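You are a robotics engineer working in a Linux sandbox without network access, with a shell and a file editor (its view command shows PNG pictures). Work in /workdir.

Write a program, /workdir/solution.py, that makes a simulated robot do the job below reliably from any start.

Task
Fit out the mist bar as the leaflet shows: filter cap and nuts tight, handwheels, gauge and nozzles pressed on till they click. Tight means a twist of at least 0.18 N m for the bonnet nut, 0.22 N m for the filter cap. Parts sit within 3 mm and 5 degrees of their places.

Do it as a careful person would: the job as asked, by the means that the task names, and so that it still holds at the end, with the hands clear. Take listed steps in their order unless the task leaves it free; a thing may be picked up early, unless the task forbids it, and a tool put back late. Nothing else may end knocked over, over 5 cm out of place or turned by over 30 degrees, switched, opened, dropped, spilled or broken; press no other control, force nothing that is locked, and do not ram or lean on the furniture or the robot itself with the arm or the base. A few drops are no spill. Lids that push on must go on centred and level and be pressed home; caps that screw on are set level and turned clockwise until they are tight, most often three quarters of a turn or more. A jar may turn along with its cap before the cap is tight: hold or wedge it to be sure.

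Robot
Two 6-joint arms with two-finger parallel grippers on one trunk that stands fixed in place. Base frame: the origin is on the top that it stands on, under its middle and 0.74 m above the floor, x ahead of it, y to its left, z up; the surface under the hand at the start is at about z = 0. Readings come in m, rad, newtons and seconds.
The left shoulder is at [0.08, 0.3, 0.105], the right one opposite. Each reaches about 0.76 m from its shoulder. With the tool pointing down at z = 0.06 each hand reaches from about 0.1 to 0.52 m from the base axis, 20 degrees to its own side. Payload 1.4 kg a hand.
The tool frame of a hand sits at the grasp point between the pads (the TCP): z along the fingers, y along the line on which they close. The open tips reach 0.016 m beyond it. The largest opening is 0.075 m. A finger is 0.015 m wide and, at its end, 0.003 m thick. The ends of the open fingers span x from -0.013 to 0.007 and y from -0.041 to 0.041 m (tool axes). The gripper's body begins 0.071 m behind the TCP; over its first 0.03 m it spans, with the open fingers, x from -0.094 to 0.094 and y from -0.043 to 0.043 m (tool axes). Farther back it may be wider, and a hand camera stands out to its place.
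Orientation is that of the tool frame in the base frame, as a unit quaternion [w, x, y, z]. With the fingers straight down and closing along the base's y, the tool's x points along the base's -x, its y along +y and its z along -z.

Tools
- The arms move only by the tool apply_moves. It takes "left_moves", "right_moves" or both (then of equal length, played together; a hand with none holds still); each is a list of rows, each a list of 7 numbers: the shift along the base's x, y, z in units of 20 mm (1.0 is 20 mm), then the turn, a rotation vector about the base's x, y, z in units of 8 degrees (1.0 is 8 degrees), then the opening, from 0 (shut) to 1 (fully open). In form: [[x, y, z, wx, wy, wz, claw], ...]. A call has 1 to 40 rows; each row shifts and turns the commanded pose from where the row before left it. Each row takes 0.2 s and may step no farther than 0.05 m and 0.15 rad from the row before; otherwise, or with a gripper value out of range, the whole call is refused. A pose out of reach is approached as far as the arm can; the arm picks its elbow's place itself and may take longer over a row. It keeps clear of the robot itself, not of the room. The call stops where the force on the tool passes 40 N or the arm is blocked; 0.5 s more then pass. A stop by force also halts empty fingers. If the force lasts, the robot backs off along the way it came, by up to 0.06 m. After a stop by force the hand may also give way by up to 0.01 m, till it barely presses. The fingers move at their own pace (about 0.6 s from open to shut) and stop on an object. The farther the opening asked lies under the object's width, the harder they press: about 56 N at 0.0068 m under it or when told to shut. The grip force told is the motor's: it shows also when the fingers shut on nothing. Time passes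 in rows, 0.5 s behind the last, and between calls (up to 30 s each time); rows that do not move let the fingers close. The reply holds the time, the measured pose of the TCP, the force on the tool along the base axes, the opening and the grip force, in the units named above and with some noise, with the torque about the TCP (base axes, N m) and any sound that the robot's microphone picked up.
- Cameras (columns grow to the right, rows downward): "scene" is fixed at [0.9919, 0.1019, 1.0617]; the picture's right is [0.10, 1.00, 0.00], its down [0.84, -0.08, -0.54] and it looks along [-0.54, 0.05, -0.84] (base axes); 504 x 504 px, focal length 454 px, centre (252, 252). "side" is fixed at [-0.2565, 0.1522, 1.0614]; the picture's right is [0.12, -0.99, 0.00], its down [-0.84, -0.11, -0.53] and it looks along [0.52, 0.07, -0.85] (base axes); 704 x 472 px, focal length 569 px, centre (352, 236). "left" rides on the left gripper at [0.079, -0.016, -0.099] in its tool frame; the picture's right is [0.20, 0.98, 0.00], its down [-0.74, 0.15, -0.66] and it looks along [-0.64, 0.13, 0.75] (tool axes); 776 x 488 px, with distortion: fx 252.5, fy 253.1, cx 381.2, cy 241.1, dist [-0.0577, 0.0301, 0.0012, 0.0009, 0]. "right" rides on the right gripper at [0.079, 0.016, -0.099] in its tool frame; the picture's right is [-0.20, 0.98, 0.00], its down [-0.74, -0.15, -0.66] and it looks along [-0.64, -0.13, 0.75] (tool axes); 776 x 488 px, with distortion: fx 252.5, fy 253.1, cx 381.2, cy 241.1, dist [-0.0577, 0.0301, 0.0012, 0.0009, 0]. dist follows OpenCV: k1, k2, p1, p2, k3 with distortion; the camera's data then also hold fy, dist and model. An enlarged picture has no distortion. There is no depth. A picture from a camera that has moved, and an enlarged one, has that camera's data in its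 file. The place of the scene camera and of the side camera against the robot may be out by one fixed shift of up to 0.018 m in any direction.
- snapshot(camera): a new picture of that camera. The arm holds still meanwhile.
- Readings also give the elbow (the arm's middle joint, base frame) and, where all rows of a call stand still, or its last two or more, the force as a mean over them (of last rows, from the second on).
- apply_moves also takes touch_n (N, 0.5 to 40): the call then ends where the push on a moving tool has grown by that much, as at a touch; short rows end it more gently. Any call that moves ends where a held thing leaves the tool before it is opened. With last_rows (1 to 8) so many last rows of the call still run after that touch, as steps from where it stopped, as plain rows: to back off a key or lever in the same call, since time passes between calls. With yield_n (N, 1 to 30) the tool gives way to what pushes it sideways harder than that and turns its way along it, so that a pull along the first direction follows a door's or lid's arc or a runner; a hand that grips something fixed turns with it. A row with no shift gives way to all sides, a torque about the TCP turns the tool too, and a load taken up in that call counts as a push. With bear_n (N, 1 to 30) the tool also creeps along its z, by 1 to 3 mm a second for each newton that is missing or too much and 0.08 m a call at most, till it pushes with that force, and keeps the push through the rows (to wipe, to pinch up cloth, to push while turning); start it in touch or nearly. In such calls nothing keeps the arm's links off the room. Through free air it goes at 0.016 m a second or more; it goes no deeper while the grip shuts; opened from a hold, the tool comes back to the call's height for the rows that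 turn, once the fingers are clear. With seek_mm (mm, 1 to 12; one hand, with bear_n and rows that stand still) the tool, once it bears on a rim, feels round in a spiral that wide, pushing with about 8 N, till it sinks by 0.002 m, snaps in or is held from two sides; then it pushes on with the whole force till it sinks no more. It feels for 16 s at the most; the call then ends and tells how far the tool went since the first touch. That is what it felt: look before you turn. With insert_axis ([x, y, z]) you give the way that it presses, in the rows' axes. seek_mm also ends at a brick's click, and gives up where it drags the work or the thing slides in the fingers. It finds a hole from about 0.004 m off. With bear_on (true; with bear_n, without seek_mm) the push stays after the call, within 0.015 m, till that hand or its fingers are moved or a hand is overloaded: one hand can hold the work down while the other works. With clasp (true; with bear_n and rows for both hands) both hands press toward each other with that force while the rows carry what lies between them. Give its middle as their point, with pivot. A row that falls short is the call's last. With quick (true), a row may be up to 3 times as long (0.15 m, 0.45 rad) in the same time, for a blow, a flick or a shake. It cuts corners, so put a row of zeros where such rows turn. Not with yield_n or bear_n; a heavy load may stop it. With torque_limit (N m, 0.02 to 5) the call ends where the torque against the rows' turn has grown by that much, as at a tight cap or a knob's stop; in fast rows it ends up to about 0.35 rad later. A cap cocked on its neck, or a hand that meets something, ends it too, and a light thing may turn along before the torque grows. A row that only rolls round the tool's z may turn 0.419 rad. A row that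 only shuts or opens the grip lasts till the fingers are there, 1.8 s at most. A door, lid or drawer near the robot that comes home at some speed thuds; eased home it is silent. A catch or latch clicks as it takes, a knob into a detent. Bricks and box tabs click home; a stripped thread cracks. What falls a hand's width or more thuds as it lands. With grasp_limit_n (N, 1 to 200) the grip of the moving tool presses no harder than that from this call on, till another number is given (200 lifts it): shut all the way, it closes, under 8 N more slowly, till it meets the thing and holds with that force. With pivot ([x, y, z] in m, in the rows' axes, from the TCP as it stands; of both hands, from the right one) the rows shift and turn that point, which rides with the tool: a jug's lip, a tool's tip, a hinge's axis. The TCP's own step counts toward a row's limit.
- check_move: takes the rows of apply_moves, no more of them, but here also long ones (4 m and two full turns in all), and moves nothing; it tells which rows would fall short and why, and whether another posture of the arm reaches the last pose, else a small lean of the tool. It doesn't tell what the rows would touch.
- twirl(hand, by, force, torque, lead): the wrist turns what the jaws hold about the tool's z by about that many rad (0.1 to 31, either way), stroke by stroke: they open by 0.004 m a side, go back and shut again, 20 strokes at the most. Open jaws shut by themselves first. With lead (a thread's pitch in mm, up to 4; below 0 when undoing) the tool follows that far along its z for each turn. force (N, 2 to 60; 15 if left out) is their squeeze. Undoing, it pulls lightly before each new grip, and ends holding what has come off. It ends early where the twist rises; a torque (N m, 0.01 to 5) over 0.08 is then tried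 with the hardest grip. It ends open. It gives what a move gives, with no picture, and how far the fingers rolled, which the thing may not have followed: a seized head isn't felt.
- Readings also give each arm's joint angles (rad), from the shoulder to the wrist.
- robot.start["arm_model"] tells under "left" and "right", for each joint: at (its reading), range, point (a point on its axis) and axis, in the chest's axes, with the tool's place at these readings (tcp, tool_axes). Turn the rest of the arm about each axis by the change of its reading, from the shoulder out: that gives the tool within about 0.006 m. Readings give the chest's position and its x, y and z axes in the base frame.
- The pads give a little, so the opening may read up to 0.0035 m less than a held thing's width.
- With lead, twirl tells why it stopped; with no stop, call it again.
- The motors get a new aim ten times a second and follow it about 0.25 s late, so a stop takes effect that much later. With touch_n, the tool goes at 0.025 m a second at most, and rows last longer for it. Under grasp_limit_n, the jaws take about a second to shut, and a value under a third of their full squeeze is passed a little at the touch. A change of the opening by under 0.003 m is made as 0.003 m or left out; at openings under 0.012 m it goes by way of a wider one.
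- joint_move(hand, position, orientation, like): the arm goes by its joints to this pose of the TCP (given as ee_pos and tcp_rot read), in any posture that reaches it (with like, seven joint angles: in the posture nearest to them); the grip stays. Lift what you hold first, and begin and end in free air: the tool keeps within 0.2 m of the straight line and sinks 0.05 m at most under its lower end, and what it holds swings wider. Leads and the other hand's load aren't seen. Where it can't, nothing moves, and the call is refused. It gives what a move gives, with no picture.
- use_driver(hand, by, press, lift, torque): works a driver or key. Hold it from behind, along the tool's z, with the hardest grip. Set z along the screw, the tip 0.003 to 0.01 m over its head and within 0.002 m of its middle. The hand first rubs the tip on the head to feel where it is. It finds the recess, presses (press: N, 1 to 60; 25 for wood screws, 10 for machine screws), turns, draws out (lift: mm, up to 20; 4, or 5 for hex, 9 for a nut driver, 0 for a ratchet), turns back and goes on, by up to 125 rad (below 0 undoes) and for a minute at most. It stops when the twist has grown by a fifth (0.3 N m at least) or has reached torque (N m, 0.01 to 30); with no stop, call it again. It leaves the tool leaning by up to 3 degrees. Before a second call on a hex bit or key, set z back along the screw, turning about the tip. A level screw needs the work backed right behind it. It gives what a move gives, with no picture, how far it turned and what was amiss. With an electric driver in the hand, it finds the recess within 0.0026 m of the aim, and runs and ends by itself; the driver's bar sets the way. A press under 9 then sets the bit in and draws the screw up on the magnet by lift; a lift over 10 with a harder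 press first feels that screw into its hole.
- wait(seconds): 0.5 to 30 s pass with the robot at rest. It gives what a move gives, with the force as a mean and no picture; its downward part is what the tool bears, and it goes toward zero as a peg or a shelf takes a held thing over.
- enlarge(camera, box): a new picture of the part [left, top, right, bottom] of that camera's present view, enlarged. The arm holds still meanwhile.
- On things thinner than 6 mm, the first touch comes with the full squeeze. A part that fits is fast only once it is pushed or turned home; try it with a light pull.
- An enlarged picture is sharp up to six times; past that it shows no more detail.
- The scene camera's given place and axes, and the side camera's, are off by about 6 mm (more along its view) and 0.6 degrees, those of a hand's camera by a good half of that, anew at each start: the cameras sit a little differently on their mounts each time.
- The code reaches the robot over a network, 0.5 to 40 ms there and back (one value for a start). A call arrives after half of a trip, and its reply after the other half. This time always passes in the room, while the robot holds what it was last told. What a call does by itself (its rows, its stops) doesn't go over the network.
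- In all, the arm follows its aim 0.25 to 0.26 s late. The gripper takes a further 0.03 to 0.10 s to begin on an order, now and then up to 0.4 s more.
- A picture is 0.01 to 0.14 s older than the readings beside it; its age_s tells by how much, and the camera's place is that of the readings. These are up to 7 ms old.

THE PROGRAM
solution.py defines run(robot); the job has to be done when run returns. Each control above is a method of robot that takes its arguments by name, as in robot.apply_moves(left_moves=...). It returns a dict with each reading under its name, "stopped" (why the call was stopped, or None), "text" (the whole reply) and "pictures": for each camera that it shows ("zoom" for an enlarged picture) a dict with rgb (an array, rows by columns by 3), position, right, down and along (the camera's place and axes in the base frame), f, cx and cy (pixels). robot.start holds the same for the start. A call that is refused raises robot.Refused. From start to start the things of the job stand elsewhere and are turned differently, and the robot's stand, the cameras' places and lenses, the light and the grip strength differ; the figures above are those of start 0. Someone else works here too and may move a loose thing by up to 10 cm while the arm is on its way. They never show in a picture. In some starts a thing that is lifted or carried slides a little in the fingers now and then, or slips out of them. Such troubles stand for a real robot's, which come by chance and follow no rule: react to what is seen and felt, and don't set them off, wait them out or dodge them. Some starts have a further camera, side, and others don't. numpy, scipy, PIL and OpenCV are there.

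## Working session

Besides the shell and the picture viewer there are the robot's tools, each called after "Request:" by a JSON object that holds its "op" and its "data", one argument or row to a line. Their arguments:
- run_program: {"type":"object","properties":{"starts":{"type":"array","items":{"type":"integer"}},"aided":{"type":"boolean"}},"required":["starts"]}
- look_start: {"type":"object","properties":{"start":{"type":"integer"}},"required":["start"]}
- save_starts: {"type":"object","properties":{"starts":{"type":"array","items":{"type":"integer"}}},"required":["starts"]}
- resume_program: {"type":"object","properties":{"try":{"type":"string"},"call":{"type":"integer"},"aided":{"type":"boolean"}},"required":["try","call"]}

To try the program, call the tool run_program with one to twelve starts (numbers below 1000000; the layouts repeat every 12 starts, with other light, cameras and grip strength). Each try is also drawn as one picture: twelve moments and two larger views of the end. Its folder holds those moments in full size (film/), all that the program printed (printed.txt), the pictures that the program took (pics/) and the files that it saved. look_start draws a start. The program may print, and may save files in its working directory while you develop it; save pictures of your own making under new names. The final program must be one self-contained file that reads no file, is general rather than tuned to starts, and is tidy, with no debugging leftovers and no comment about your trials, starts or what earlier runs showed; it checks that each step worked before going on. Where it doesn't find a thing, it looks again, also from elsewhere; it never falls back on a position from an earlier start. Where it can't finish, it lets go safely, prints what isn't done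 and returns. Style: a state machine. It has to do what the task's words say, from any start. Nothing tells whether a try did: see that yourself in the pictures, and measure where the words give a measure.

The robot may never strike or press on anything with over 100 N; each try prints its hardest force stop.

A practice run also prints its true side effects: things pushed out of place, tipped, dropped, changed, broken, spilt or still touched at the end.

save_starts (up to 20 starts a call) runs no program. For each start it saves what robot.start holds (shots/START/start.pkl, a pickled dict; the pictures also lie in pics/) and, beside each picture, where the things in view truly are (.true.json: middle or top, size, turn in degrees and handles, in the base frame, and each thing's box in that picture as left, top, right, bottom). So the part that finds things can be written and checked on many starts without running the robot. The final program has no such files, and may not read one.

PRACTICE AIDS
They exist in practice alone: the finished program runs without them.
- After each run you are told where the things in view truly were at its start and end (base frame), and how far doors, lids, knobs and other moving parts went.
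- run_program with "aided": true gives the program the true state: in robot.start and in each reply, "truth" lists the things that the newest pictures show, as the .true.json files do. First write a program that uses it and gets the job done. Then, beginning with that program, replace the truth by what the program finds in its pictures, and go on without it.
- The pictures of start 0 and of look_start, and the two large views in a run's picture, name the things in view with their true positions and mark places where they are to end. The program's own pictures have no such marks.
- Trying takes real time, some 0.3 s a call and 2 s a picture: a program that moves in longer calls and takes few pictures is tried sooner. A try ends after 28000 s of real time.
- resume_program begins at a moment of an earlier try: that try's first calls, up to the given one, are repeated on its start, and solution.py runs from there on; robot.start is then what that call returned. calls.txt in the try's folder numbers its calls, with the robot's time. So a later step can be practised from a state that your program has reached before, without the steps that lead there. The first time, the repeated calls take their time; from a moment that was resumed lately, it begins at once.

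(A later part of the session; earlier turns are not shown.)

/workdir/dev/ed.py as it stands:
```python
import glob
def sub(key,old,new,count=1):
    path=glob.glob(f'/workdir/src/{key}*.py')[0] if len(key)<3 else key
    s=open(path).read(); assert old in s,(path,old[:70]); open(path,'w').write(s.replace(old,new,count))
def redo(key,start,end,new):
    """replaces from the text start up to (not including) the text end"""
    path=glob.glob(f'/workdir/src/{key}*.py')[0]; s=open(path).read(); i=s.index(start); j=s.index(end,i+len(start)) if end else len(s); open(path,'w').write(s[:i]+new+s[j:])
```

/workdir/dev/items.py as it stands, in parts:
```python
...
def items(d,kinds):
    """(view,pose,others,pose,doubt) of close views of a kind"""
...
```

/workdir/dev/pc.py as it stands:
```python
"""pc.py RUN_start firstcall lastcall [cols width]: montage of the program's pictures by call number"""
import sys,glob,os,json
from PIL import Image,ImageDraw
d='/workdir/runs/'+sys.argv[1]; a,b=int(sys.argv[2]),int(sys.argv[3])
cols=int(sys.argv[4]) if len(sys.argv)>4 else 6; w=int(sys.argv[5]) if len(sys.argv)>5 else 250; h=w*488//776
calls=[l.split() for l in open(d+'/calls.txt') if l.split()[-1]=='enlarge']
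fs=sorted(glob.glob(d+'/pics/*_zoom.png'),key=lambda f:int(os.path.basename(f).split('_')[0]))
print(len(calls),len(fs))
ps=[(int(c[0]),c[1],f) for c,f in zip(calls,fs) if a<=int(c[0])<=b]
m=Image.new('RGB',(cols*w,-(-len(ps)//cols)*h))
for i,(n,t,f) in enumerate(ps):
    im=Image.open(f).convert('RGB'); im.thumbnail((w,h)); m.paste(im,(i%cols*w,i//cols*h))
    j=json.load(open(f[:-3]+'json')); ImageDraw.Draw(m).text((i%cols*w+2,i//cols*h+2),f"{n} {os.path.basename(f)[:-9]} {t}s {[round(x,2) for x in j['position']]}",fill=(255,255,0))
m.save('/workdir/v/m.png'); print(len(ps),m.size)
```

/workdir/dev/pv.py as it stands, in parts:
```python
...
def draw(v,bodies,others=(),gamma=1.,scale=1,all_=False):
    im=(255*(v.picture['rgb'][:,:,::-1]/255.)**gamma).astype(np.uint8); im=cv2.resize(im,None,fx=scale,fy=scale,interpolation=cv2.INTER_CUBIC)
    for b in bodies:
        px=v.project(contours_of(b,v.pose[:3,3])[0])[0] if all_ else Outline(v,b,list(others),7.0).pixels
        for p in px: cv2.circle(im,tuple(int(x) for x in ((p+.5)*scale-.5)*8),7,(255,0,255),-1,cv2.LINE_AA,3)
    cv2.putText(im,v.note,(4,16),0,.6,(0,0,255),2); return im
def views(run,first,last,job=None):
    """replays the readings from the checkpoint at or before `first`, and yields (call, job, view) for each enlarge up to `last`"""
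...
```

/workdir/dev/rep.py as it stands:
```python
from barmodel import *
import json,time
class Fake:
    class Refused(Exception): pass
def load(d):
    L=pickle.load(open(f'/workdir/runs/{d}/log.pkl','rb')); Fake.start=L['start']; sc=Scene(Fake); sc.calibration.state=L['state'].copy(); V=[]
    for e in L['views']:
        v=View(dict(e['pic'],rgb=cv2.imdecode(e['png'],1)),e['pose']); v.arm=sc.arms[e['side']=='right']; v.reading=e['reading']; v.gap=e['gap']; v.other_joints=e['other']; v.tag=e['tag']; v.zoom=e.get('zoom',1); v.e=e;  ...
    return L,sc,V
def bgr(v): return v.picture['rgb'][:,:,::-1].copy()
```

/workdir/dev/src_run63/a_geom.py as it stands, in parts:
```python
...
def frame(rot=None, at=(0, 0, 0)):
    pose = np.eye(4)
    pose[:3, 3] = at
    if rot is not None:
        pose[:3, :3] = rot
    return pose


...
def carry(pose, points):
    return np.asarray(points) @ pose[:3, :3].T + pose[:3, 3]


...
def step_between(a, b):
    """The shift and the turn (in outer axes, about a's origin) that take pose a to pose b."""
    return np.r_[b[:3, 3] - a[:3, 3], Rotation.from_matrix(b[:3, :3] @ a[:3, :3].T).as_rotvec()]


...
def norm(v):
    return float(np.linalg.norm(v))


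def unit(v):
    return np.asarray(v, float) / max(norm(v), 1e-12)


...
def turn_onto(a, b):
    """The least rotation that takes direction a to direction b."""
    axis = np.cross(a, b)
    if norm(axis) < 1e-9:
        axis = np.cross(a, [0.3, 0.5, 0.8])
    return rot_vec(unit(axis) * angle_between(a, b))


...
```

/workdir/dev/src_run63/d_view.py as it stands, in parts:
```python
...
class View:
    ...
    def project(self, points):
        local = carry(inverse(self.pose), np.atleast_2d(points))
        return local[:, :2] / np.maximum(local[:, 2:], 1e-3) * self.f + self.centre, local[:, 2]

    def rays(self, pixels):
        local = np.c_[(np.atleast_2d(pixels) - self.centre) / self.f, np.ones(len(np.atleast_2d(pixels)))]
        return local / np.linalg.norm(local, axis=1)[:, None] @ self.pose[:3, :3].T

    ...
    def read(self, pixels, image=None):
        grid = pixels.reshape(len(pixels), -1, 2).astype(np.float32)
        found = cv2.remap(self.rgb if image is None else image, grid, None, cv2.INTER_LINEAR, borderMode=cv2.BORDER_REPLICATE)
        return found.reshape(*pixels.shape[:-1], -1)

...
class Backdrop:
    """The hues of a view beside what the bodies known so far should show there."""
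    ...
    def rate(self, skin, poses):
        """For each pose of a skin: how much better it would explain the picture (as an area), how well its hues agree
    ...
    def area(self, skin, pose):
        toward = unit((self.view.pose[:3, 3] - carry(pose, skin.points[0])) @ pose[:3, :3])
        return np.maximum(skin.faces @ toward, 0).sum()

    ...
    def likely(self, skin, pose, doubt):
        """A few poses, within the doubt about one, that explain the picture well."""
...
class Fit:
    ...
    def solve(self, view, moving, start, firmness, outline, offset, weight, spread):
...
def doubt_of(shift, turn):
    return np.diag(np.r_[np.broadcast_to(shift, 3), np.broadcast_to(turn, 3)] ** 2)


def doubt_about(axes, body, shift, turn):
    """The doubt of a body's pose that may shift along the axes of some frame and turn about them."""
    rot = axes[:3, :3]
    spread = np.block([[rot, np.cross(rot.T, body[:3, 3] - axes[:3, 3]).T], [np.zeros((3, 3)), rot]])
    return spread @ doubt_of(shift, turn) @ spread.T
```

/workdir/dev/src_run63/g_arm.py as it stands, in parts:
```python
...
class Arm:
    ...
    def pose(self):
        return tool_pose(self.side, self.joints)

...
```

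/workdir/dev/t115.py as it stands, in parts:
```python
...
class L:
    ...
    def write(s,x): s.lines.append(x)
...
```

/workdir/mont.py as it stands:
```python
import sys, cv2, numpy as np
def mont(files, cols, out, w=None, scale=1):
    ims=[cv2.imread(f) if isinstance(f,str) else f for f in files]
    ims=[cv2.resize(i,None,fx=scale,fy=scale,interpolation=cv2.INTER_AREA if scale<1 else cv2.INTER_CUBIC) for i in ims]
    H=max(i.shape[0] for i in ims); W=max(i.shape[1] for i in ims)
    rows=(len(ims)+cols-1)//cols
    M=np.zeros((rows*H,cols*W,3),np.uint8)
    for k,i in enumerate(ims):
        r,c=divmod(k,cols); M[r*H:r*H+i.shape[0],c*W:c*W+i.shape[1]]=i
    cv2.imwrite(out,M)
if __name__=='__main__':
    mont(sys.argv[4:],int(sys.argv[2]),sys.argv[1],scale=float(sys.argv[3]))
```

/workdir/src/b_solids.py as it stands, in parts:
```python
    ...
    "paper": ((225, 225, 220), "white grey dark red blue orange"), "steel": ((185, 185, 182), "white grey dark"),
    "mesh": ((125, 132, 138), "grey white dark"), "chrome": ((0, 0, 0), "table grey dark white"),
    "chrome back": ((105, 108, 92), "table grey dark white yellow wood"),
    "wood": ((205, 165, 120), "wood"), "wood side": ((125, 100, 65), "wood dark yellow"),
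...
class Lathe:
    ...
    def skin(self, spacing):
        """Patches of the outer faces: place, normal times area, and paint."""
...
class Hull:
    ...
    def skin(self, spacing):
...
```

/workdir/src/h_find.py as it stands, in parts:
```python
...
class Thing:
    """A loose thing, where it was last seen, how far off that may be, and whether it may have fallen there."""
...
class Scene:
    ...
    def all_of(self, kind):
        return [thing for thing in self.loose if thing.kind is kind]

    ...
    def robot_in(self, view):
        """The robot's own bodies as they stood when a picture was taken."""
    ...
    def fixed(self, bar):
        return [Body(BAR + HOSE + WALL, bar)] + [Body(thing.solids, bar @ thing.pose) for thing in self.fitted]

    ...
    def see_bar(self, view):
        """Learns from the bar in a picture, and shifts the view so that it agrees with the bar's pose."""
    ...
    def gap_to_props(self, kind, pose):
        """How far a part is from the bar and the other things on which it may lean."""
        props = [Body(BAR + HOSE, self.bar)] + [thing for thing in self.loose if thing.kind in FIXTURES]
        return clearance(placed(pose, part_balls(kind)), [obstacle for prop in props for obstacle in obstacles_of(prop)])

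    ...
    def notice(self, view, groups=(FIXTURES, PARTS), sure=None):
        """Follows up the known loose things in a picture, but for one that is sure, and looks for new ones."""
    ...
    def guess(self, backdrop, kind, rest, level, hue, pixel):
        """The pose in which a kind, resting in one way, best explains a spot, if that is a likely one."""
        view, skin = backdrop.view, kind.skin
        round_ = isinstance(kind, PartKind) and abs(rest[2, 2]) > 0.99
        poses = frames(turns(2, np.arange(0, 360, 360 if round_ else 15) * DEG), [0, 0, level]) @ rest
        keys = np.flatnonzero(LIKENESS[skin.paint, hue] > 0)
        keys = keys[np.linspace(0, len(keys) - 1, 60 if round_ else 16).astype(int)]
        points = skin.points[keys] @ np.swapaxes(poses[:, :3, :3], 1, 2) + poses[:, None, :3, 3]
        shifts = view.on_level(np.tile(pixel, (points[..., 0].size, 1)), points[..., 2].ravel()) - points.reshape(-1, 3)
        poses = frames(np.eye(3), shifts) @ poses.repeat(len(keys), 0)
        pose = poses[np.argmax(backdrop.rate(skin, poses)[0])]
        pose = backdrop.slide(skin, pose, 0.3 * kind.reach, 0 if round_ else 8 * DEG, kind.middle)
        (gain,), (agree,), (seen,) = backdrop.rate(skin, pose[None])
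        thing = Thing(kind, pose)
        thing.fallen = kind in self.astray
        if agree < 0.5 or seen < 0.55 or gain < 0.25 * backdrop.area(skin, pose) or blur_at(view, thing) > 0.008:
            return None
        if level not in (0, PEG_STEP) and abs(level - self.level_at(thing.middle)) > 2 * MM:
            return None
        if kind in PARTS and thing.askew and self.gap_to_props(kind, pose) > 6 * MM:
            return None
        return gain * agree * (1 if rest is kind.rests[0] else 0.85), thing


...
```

```bash
cd /workdir/dev; python - <<'E'
import re
s=open('ckpt.py').read()
if 'fallen' not in s: open('ckpt.py','w').write(s+"\nlib.Thing.fallen=False\n")
E
cat > t144.py <<'E'
from pv import *
V={}
for n,job,v in views('063_start100',983,1031):
    sc=job.scene
    for arm in sc.arms: arm.held=None
    sc.see_bar(v); V[n]=v
ns=(983,985,988,996,1005,1026); bds=[]; P=np.array([.466,.21,.028])
def tri(pts):
    A=np.zeros((3,3)); b=np.zeros(3)
    for n,(x,y) in pts.items():
        v=V[n]; c=v.project(P)[0][0]; r=int(.05*v.f/norm(P-v.pose[:3,3])); px=c+(np.array([x,y])-150)*2*r/300
        d=unit(v.rays(px)[0]); M=np.eye(3)-np.outer(d,d); A+=M; b+=M@v.pose[:3,3]
    return np.linalg.solve(A,b)
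tip=tri({983:(245,216),985:(251,212),988:(70,168),996:(147,243),1005:(62,205),1026:(261,245)})
back=tri({983:(122,147),985:(126,140),988:(152,147),996:(134,132),1005:(137,123),1026:(118,155)})
print(tip*1e3,back*1e3,norm(back-tip),unit(back-tip),np.degrees(np.arccos(unit(back-tip)[2])))
z=unit(back-tip); pose=frame(turn_onto(UP,z),back-z*.0295); print('middle',carry(pose,GAUGE.middle)*1e3,'lowest',carry(pose,GAUGE.skin.points)[:,2].min(),'gap',sc.gap_to_props(GAUGE,pose)); ims=[]
for n in ns:
    v=V[n]; v.fixed=sc.robot_in(v)+sc.fixed(sc.bar)+[t for t in sc.loose if t.kind in FIXTURES]; b=Backdrop(v,v.fixed)
    t=Thing(GAUGE,pose); f=Fit(v,t,v.fixed,doubt_of(np.array([5,5,4])*MM,np.array([8,8,10])*DEG),4*MM)
    print(n,np.array(b.rate(GAUGE.skin,pose[None]))[:,0]*[1e6,1,1],b.area(GAUGE.skin,pose)*1e6,'fit',round(f.match,2),round(f.points),np.round(step_between(pose,f.pose)*1e3))
    c=v.project(P)[0][0]*3; r=int(.05*v.f/norm(P-v.pose[:3,3]))*3
    crop=lambda im:cv2.resize(cv2.getRectSubPix(im,(2*r,2*r),(float(c[0]),float(c[1]))),(300,300),interpolation=cv2.INTER_AREA)
    ims.append(np.vstack([crop(draw(v,[t],v.fixed,scale=3)),crop(draw(v,[Thing(GAUGE,f.pose)],v.fixed,scale=3))]))
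cv2.imwrite('/workdir/v/m.png',np.hstack(ims))
E
python t144.py 2>&1 | tail -12
```

```text
[468.7677 224.584   47.0289] [467.6957 206.2671  25.9547] 0.02794247524363677 [-0.0384 -0.6555 -0.7542] 138.95555707070812
middle [467.9297 210.2658  30.5553] lowest 0.0005866969519575521 gap 0.0026613323226164845
983 [751.6559   0.7581   1.    ] 1538.6242994959712 fit 0.55 55 [ -0.  -2.  -0. -79.  31.  24.]
985 [784.4588   0.7312   1.    ] 1538.4662515259424 fit 0.51 71 [ -1.  -1.  -1. -29.   8.  41.]
988 [827.66     0.8185   0.9786] 1692.6486689692165 fit 0.34 35 [ -1.   2.  -1.  -0. -44.  47.]
996 [626.8234   0.7493   1.    ] 1492.058839280178 fit 0.57 32 [  0.  -2.  -1.  92. -36.  49.]
1005 [713.4514   0.816    1.    ] 1481.2901492949902 fit 0.61 41 [  1.  -1.  -0.  84. -41.  51.]
1026 [500.1464   0.6861   0.9729] 1327.1166087709682 fit 0.68 60 [  1.  -0.  -0.  61. -43.  55.]
```

View /workdir/v/m.png

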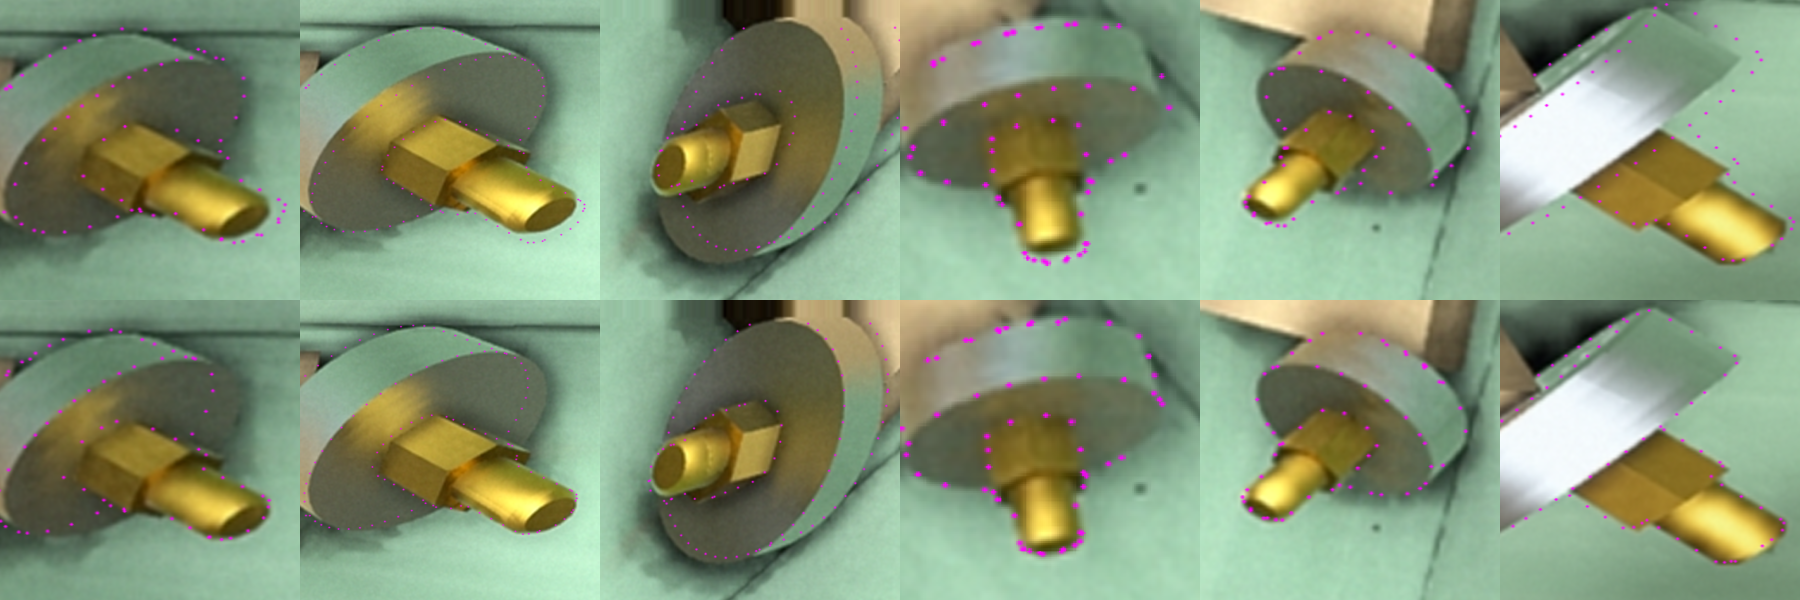

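```bash
cd /workdir/dev; python - <<'E'
from ed import *
sub('b','''"chrome back": ((105, 108, 92), "table grey dark white yellow wood"),''','''"chrome back": ((105, 108, 92), "grey dark white yellow wood"),''')
sub('b','''"chrome": ((0, 0, 0), "table grey dark white"),''','''"chrome": ((0, 0, 0), "table grey dark white wood"),''')
E
python t142.py 2>&1 | grep -v "^again\|^seat" | tail -60 | grep -v "^    \(61\|90\|108\)" ; for x in "041_start30 1057" "058_start95 1067" "045_start43 1133" "048_start48 1100"; do set -- $x; echo $1; grep -a -E "MOVE gauge|GIVE|FITTED gauge" ../runs/$1/log.txt | cut -c1-130; done; ls -d ../runs/049*
```

```text
[('leaflet', array([ 621., -269.,  135.])), ('ring rack', array([494., 114.,  17.])), ('big rack', array([ 413., -581.,   12.])), ('orange nozzle', array([ 544., -556.,    9.])), ('blue nozzle', array([ 503., -556.,    9.])), ('blue nozzle', array([ 300., -293.,    9.])), ('orange nozzle', array([ 544., -714.,    9.]))]
983 [663. 177.] 1.1856520159091783 [485. 212.  -0.] True 0.01573688673824268
    180 0.0 466 [475. 202.  23.] [ 0.  0. -1.] -> 0.0 [475. 202.  23.] [ 0.  0. -1.]
    126 0.0 692 [469. 208.  29.] [-0.04 -0.81 -0.59] -> 0.45 [469. 206.  30.] [-0.05 -0.76 -0.65]
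    144 0.0 466 [466. 207.  30.] [ 0.45 -0.38 -0.81] -> 0.0 [466. 207.  30.] [ 0.45 -0.38 -0.81]
    162 0.0 564 [470. 205.  28.] [-0.07 -0.3  -0.95] -> 0.0 [470. 205.  28.] [-0.07 -0.3  -0.95]
985 [585. 270.] 1.1508108597482467 [485. 215.  -0.] True 0.017998022972754733
    180 0.0 467 [475. 205.  23.] [ 0.  0. -1.] -> 0.0 [475. 205.  23.] [ 0.  0. -1.]
    126 0.0 444 [462. 201.  29.] [ 0.81  0.04 -0.59] -> 0.0 [462. 201.  29.] [ 0.81  0.04 -0.59]
    144 0.0 626 [467. 207.  30.] [-0.17 -0.56 -0.81] -> 0.0 [467. 207.  30.] [-0.17 -0.56 -0.81]
    162 0.0 542 [469. 206.  28.] [ 0.13 -0.28 -0.95] -> 0.0 [469. 206.  28.] [ 0.13 -0.28 -0.95]
988 [479.  61.] 0.982142366446425 [481. 204.  -0.] True 0.011429896210251736
    180 0.0 744 [473. 206.  23.] [ 0.  0. -1.] -> 0.0 [473. 206.  23.] [ 0.  0. -1.]
    144 0.0 786 [466. 212.  30.] [ 0.34 -0.48 -0.81] -> 0.0 [466. 212.  30.] [ 0.34 -0.48 -0.81]
    162 0.0 911 [469. 211.  28.] [ 0.15 -0.27 -0.95] -> 0.0 [469. 211.  28.] [ 0.15 -0.27 -0.95]
988 [460. 104.] 0.3755904719817692 [471. 220.  -0.] True 0.022094010720836096
    180 0.0 727 [473. 205.  23.] [ 0.  0. -1.] -> 0.0 [473. 205.  23.] [ 0.  0. -1.]
    36 0.0 222 [473. 200.  21.] [ 0.37 -0.46  0.81] -> 0.0 [473. 200.  21.] [ 0.37 -0.46  0.81]
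    126 0.0 660 [464. 215.  29.] [ 0.53 -0.61 -0.59] -> 0.0 [464. 215.  29.] [ 0.53 -0.61 -0.59]
    144 0.0 933 [467. 213.  30.] [ 0.2  -0.55 -0.81] -> 0.0 [467. 213.  30.] [ 0.2  -0.55 -0.81]
    162 0.0 863 [470. 205.  28.] [ 0.2   0.24 -0.95] -> 0.0 [470. 205.  28.] [ 0.2   0.24 -0.95]
996 [632. 200.] 1.326047287925844 [482. 219.   0.] True 0.0217434004624655
    180 0.0 336 [472. 201.  23.] [ 0.  0. -1.] -> 0.0 [472. 201.  23.] [ 0.  0. -1.]
    126 0.0 585 [469. 206.  29.] [ 0.03 -0.81 -0.59] -> 0.0 [469. 206.  29.] [ 0.03 -0.81 -0.59]
    144 0.0 630 [469. 207.  30.] [-0.02 -0.59 -0.81] -> 0.61 [468. 209.  30.] [ 0.02 -0.58 -0.82]
    162 0.0 402 [470. 205.  28.] [-0.12 -0.29 -0.95] -> 0.57 [468. 210.  29.] [ 0.01 -0.51 -0.86]
1005 [185. 215.] 1.171381551075051 [488. 218.  -0.] True 0.019759060295703165
    180 0.0 323 [478. 205.  23.] [ 0.  0. -1.] -> 0.0 [478. 205.  23.] [ 0.  0. -1.]
    126 0.0 609 [471. 210.  29.] [-0.08 -0.8  -0.59] -> 0.43 [470. 208.  30.] [-0.05 -0.73 -0.69]
    144 0.0 694 [470. 210.  30.] [-0.04 -0.59 -0.81] -> 0.6 [470. 210.  30.] [ 0.02 -0.59 -0.81]
    162 0.0 478 [473. 210.  28.] [-0.09 -0.3  -0.95] -> 0.54 [470. 211.  29.] [-0.01 -0.5  -0.87]
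1026 [638. 173.] 1.1160884800746218 [501. 273.   1.] True 0.03
    180 0.0 253 [476. 226.  23.] [ 0.  0. -1.] -> 0.0 [476. 226.  23.] [ 0.  0. -1.]
041_start30
1038 t2050 MOVE gauge [300.2 148.7 23.4] right tilt 15 h [0. 0. 36.1] skew 0 cost 0.171 seat [-67. 0. 40.5]
1067 t2087 MOVE gauge [320.1 152.6 20.8] left tilt 60 h [0. 0. 40.8] skew 0 cost 4.8 table [256.1 112.5 0. ]
1072 t2101 MOVE gauge [311.8 153.8 20.8] left tilt 45 h [0. 0. 36.1] skew 0 cost 6.21 seat [-67. 0. 40.5]
1114 t2159 FITTED gauge
058_start95
1051 t2164 MOVE gauge [163.6 -130.6 23.4] right tilt 22.5 h [0. 0. 36.1] skew 0 cost 0.4 seat [-67. 0. 40.5]
1075 t2200 MOVE gauge [190.3 -101.9 15.3] left tilt 45 h [0. 0. 36.1] skew 0 cost 8.19 seat [-67. 0. 40.5]
1081 t2215 MOVE gauge [169.9 -122.2 23.4] right tilt 30 h [0. 0. 36.1] skew 0 cost 4.66 seat [-67. 0. 40.5]
1093 t2235 MOVE gauge [169.9 -122.2 23.4] right tilt -7.5 h [0. 0. 36.1] skew 0 cost 2.21 seat [-67. 0. 40.5]
1102 t2253 MOVE gauge [169.9 -122.2 23.4] left tilt 15 h [0. 0. 36.1] skew 0 cost 3.19 seat [-67. 0. 40.5]
1134 t2317 MOVE gauge [58.4 -180.1 20.8] right tilt 90 h [0. 0. 36.1] skew 0 cost 9 table [293.2 -486.9 4. ]
1163 t2375 MOVE gauge [281.8 -503.8 15.3] right tilt 22.5 h [0. 0. 36.1] skew 0 cost 0.422 seat [-67. 0. 40.5]
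1196 t2431 FITTED gauge
045_start43
1077 t2084 MOVE gauge [539.8 617.3 23.4] left tilt 30 h [0. 0. 36.1] skew 0 cost 1.57 seat [-67. 0. 40.5]
1142 t2186 MOVE gauge [603.1 218.5 20.8] left tilt -60 h [0. 0. 31.5] skew 0 cost 28.2 seat [-67. 0. 40.5]
1150 t2203 MOVE gauge [603.1 218.5 20.8] left tilt -60 h [0. 0. 31.5] skew 0 cost 27.1 seat [-67. 0. 40.5]
1158 t2217 MOVE gauge [603.1 218.5 20.8] left tilt -60 h [0. 0. 31.5] skew 0 cost 29 seat [-67. 0. 40.5]
1166 t2232 MOVE gauge [626.8 218.8 15.3] left tilt 60 h [0. 0. 36.1] skew 0 cost 6.23 table [465.8 466.6 0. ]
1170 t2245 MOVE gauge [609.3 227.5 15.3] left tilt -20.7 h [0. 0. 35.7] skew 28 cost 8.39 table [465.8 466.6 0. ]
1179 t2267 MOVE gauge [609.3 227.5 15.3] left tilt -49.2 h [0. 0. 37.5] skew 28 cost 9.19 table [413.3 378. 0. ]
1185 t2293 MOVE gauge [612.1 210.7 15.3] left tilt -15 h [0. 0. 36.1] skew 0 cost 9.81 table [448.4 413.5 0. ]
1193 t2310 MOVE gauge [610. 209.6 15.3] left tilt -52.5 h [0. 0. 45.4] skew 0 cost 10.1 table [448.2 448.9 0. ]
1235 t2374 MOVE gauge [443.1 451.1 20.8] left tilt 75 h [0. 0. 31.5] skew 0 cost 28.6 seat [-67. 0. 40.5]
1288 t2480 GIVE UP ['gauge']
048_start48
71 t193 MOVE gauge [408.4 -240.3 23.4] right tilt -34.2 skew 9.15 cost 8.96 RESCUE [133.8 94.2 0. ]
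1115 t2258 MOVE gauge [751.1 455.1 23.7] left tilt 60 h [0. 0. 40.8] skew 0 cost 4.97 table [488.1 482.4 0. ]
1160 t2325 MOVE gauge [408.4 -240.3 23.4] right tilt -26.1 h [0. 0. 35.5] skew 13.4 cost 9.01 table [222.3 182.5 0. ]
1165 t2348 MOVE gauge [427.8 -244. 23.4] right tilt 60 h [0. 0. 36.1] skew 0 cost 9.39 table [222.3 182.5 0. ]
1175 t2379 MOVE gauge [427.8 -244. 23.4] right tilt 60 h [0. 0. 36.1] skew 0 cost 11.4 table [275.3 164.7 0. ]
1232 t2503 GIVE UP ['gauge']
../runs/049_start48
```

```bash
cd /workdir/dev; python - <<'E'
from ed import *
sub('h','''        (gain,), (agree,), (seen,) = backdrop.rate(skin, pose[None])
        thing = Thing(kind, pose)
''','''        if not any(rest is usual for usual in kind.rests):
            pose = backdrop.likely(skin, pose, doubt_about(frame(None, carry(pose, kind.middle)), pose, np.array([3, 3, 0.5]) * MM, 9 * DEG))[0]
        (gain,), (agree,), (seen,) = backdrop.rate(skin, pose[None])
        thing = Thing(kind, pose)
''')
E
cat > t141.py <<'E'
"""replay of the search for an astray part: t141 KIND RUN:a:b ...  (each picture on its own)"""
from pv import *
kind=globals()[sys.argv[1]]; ims=[]
for case in sys.argv[2:]:
  run,a,b=case.split(':')
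  for n,job,v in views(run,int(a),int(b)):
    sc=job.scene
    for arm in sc.arms: arm.held=None
    sc.astray.add(kind); sc.loose=[t for t in sc.loose if t.kind is not kind]
    sc.see_bar(v); t0=time.time(); keep=list(sc.loose); sc.notice(v); found=sc.all_of(kind); sc.loose=keep
    if found: print(run,n,round(time.time()-t0,1),[(np.round(t.middle*1e3),np.round(t.pose[:3,2],2),round(t.blur*1e3,1)) for t in found])
    for t in found:
        im=draw(v,[t],sc.robot_in(v),scale=2); c=(v.project(t.middle)[0][0]*2).astype(int); r=int(np.clip(1.5*kind.reach*v.f*2/norm(t.middle-v.pose[:3,3]),30,500))
        im=cv2.resize(cv2.getRectSubPix(im,(2*r,2*r),(float(c[0]),float(c[1]))),(200,200),interpolation=cv2.INTER_AREA); cv2.putText(im,f'{run[-3:]} {n} {np.degrees(np.arccos(t.pose[2,2])):.0f}',(4,16),0,.5,(0,0,255),2); ims.append(im)
ims+= [np.zeros_like(ims[0])]*(-len(ims)%9)
cv2.imwrite('/workdir/v/m.png',np.vstack([np.hstack(ims[i:i+9]) for i in range(0,len(ims),9)]))
E
python t141.py GAUGE 063_start100:983:1031 058_start95:1068:1170 041_start30:1058:1078 048_start48:1150:1185 2>&1 | tail -50
```

```text
063_start100 983 1.5 [(array([468., 210.,  30.]), array([ 0.01, -0.56, -0.83]), np.float64(2.1))]
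063_start100 985 2.5 [(array([468., 211.,  30.]), array([ 0.09, -0.55, -0.83]), np.float64(2.0))]
063_start100 987 1.5 [(array([468., 213.,  30.]), array([ 0.05, -0.56, -0.82]), np.float64(3.7))]
063_start100 996 1.1 [(array([469., 209.,  30.]), array([ 0.02, -0.59, -0.81]), np.float64(3.5))]
063_start100 1005 0.8 [(array([470., 210.,  30.]), array([ 0.03, -0.59, -0.81]), np.float64(2.7))]
063_start100 1029 0.7 [(array([469., 211.,  30.]), array([ 0.03, -0.59, -0.81]), np.float64(2.9))]
058_start95 1071 0.7 [(array([ 191., -102.,   15.]), array([-0.55, -0.68,  0.48]), np.float64(2.3))]
058_start95 1073 1.1 [(array([ 194., -104.,   15.]), array([-0.68, -0.55,  0.48]), np.float64(1.8))]
058_start95 1075 1.1 [(array([ 163., -112.,   15.]), array([-0.25,  0.84,  0.48]), np.float64(3.4))]
058_start95 1081 0.9 [(array([ 178., -146.,   15.]), array([-0.05,  0.87,  0.49]), np.float64(1.4))]
058_start95 1133 0.4 [(array([  59., -180.,   21.]), array([-0.6,  0.8, -0. ]), np.float64(6.4))]
058_start95 1163 0.4 [(array([ 281., -505.,   15.]), array([-0.44, -0.75,  0.49]), np.float64(1.5))]
058_start95 1167 0.3 [(array([ 282., -502.,   15.]), array([-0.43, -0.76,  0.49]), np.float64(1.4))]
041_start30 1061 1.3 [(array([319., 157.,  15.]), array([ 0.87, -0.04,  0.49]), np.float64(2.6))]
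041_start30 1063 0.4 [(array([318., 153.,  15.]), array([ 0.88, -0.04,  0.48]), np.float64(2.0))]
041_start30 1064 0.4 [(array([318., 153.,  15.]), array([ 0.87, -0.04,  0.49]), np.float64(2.2))]
041_start30 1066 0.4 [(array([320., 162.,  15.]), array([ 0.87, -0.06,  0.49]), np.float64(4.0))]
041_start30 1072 0.4 [(array([312., 154.,  15.]), array([ 0.88, -0.06,  0.47]), np.float64(1.5))]
041_start30 1076 0.5 [(array([313., 154.,  15.]), array([ 0.88, -0.05,  0.48]), np.float64(1.5))]
048_start48 1155 0.3 [(array([554., 481.,  24.]), array([ 0., -0., -1.]), np.float64(3.3))]
048_start48 1156 0.3 [(array([560., 481.,  24.]), array([ 0.,  0., -1.]), np.float64(3.5))]
048_start48 1158 0.3 [(array([561., 480.,  23.]), array([ 0.,  0., -1.]), np.float64(3.3))]
048_start48 1159 0.3 [(array([562., 482.,  23.]), array([-0.,  0., -1.]), np.float64(2.9))]
048_start48 1160 0.2 [(array([562., 480.,  23.]), array([-0.,  0., -1.]), np.float64(2.3))]
```

View /workdir/v/m.png

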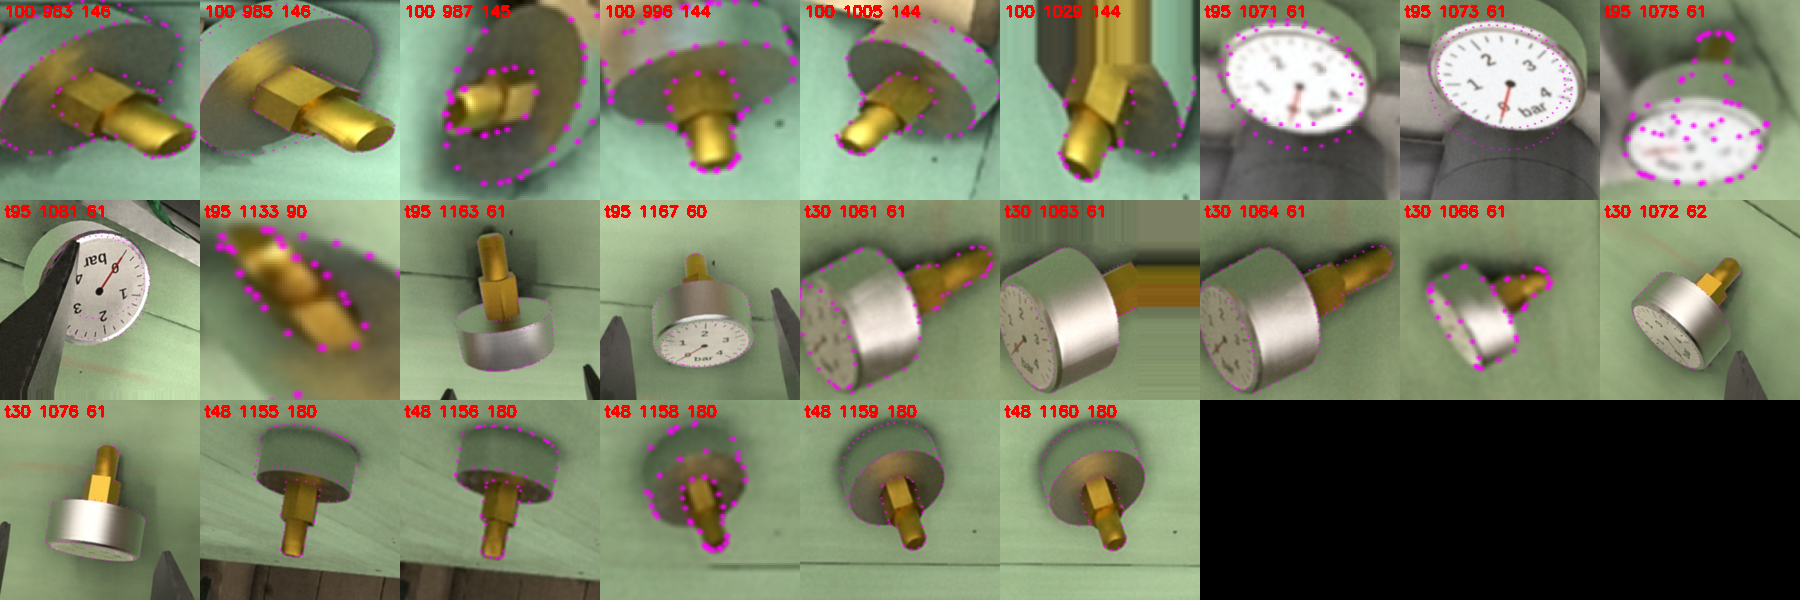

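```bash
cd /workdir; python dev/pc.py 058_start95 1068 1135 5 380; sed -n '/^1067 /,/^1135 /p' runs/058_start95/log.txt | grep -a -v "> \|again\|dip\|seat " | cut -c1-150 | head -40
```

```text
206 206
29 (1900, 1428)
1067 t2189 cut short: stopped in row 7 (right hand): the held thing left the tool; the commanded pose is now the measured one []
1067 t2189 LOST 0
1081 t2215 seen [0. -0. -0.] slip [-1. -0.6 -0.4] arm off [1.6 2.2 11.8 6. -21.6 -14.2]
1088 t2231 NOT THERE
1098 t2246 NOT THERE
1109 t2275 NOT THERE
1114 t2279 no move for gauge []
1116 t2285 no move for gauge []
1118 t2289 no move for gauge []
1120 t2294 no move for gauge []
1122 t2298 no move for gauge []
1124 t2302 no move for gauge []
1128 t2306 no move for gauge []
1131 t2311 no move for gauge []
1134 t2317 MOVE gauge [58.4 -180.1 20.8] right tilt 90 h [0. 0. 36.1] skew 0 cost 9 table [293.2 -486.9 4. ]
1140 t2337 seen [-0.5 3.4 0. ] slip [-0. 0. 5.1] arm off [0.2 -5.5 -1.1 -11.9 -1.1 -2.1]
1142 t2341 near [-0.7 0.6 3.9] for 2.64
1146 t2345 stage [0.1 1. 0.2] 54.7 [1657.7 -197.2 2387.3 1037.6 -139.5 -600.1]
1146 t2345 down [0.1 1. 0.2] [-1. -0.1 0.5]
1147 t2346 gap 41 width 41.6 force 60 [-0. 0. 0. 0. 0. -0.]
1149 t2349 held 1 0.67 96 [0.5 0.4 0.3 1.2 -24.2 1.9] False
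1149 t2349 sight  
1153 t2363 held 1 0.73 107 [-0.1 -0.1 0.5 0.4 -11. -4.4] False
1153 t2363 sight  
1159 t2370 put down [-1.1 0.4 2.3]
1167 t2383 seen [0.1 1.6 0.2] slip [-0. 0. 2.3] arm off [-0.2 -2.3 -4. 1.1 -6.1 -14.7]
1168 t2386 near [-0.9 -0.6 6. ] for 5.03
1172 t2390 stage [-0.2 -1.1 0.4] 54 [-1149.9 634.4 1662.7 1256.5 -525.8 801.1]
1172 t2390 down [-0.2 -1.1 0.4] [0.2 0.1 0.1]
1173 t2391 gap 40.3 width 41.6 force 59.7 [-0.1 -0.1 0. -0.1 -0. -0.4]
1175 t2394 held 1 0.76 112 [0. -0.2 0.4 12.1 -0.1 -4.2] False
1175 t2394 sight  
1178 t2407 bar slip [-0.8 0.2 0.9]
1179 t2407 held 1 0.85 111 [0.2 0. -0.1 -0.5 2.1 0.2] False
1179 t2407 sight [1.7 -0.9 22.7 -10.1 6.7] 
1181 t2410 nudged [0.5 1.4 22.9 -4.4 -1.8]
1188 t2419 F 0 [0.5 0. 2.5 1.5 -0.2] [-2.1 0.4 -1.1] 
1189 t2421 F 0 [0.4 0.4 2.2 1.8 -2.3] [-2.2 0. -3.9] 
1190 t2422 F 4 [0.1 0.9 2.4 1.7 -3.9] [-2. -0.3 -7.4] 
1191 t2424 F 8 [-0.1 1.1 2.4 1.5 -5.1] [-1.7 -0.4 -11.1] 
```

View /workdir/v/m.png

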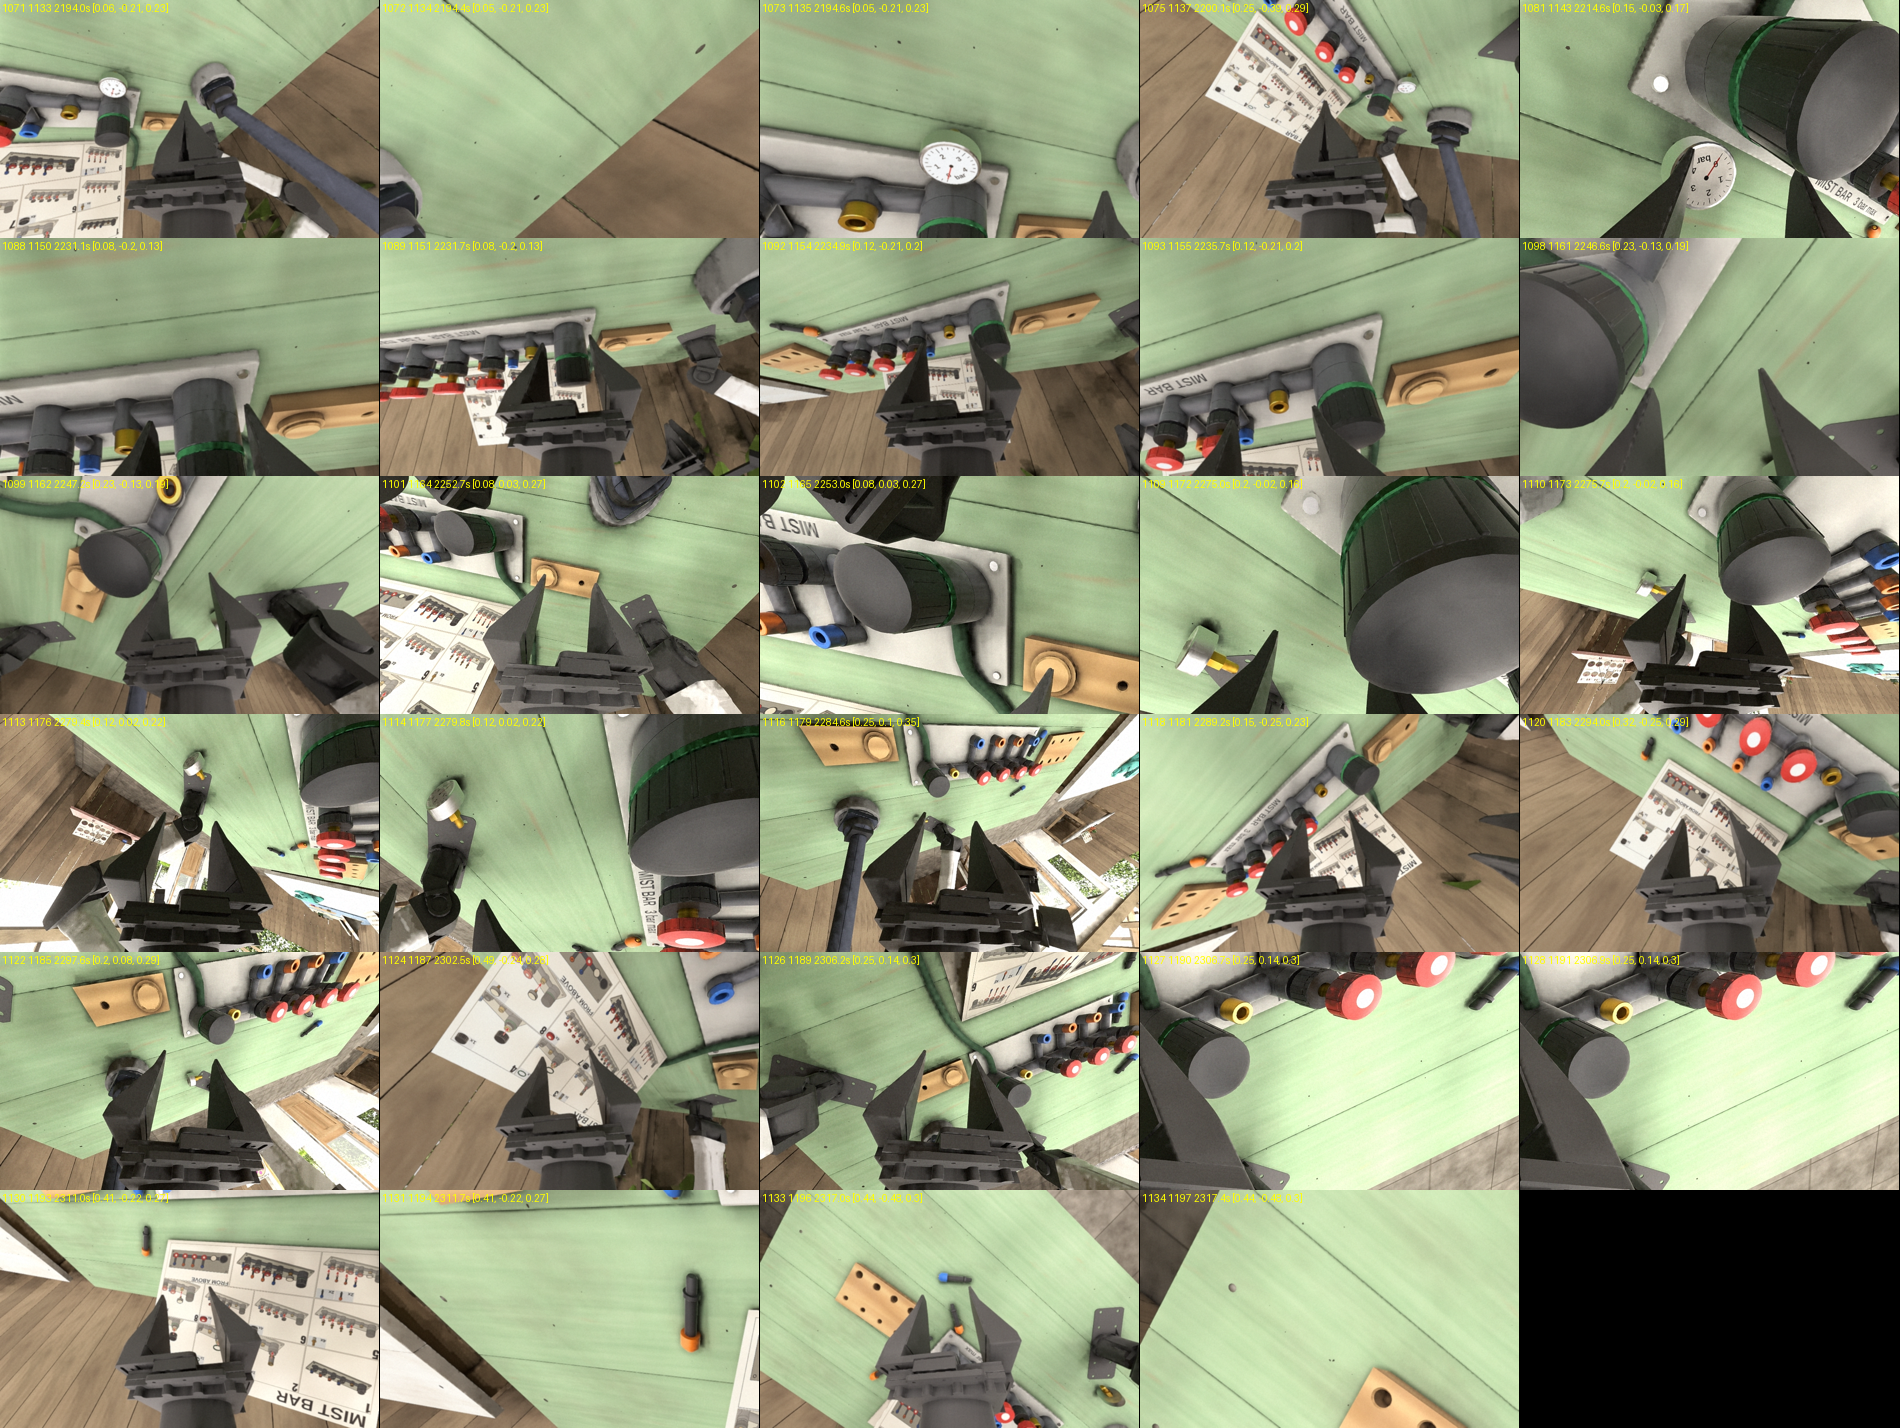

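```bash
cd /workdir/dev; grep -n "def note" -A6 lib.py rep.py ../src/*.py | head -12; cat > t145.py <<'E'
from pv import *
import lib
lib.note=lambda *a: print(*[np.round(x,2) if isinstance(x,(float,np.ndarray)) else x for x in a]) if 'ranked' in a[0] else 0
kind=globals()[sys.argv[1]]; run=sys.argv[2]; ns=list(map(int,sys.argv[3:]))
for n,job,v in views(run,ns[0],ns[-1]):
    sc=job.scene
    for arm in sc.arms: arm.held=None
    sc.astray.add(kind); sc.loose=[t for t in sc.loose if t.kind is not kind]
    sc.see_bar(v)
    if n in ns: print('--',n); keep=list(sc.loose); sc.notice(v); sc.loose=keep
E
python t145.py GAUGE 058_start95 1071 1073 1075 1081 1113 1114
```

```text
lib.py:5:def note(*a):
lib.py-6-    if DBG.log:
lib.py-7-        f=lambda x: np.array2string(np.round(x,1),separator=' ',max_line_width=200).replace('  ',' ').replace('  ',' ').replace('[ ','[') if isinstance(x,np.ndarray) else f'{x:.3g}' if isinstance(x,float) else str(x)
lib.py-8-        DBG.log.write(f'{DBG.spy.n} t{DBG.spy.t:.0f} '+' '.join(map(f,a))+'\n'); DBG.log.flush()
lib.py-9-def shot(view,tag,bodies=(),others=()):
lib.py-10-    if DBG.log:
lib.py-11-        im=view.picture['rgb'][:,:,::-1].copy()
-- 1071
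   ranked gauge [ 179.53 -113.39   21.29] [ -0.08   0.05 100.  ] 0.45 -34.71 0.35
   ranked gauge [ 190.53 -102.26   15.34] [-54.78 -68.22  48.43] 0.51 374.64 1.51
-- 1073
   ranked gauge [ 194.14 -103.71   15.34] [-67.37 -55.92  48.32] 0.43 365.25 1.43
-- 1075
   ranked gauge [ 163.31 -112.34   15.34] [-24.27  84.04  48.45] 0.43 294.22 1.43
-- 1081
   ranked gauge [ 171.09 -121.98   23.4 ] [  0.17  -0.01 100.  ] 0.63 668.37 1.44
   ranked gauge [ 177.67 -146.35   15.34] [-4.58 87.25 48.65] 0.53 782.04 1.47
-- 1113
-- 1114
```

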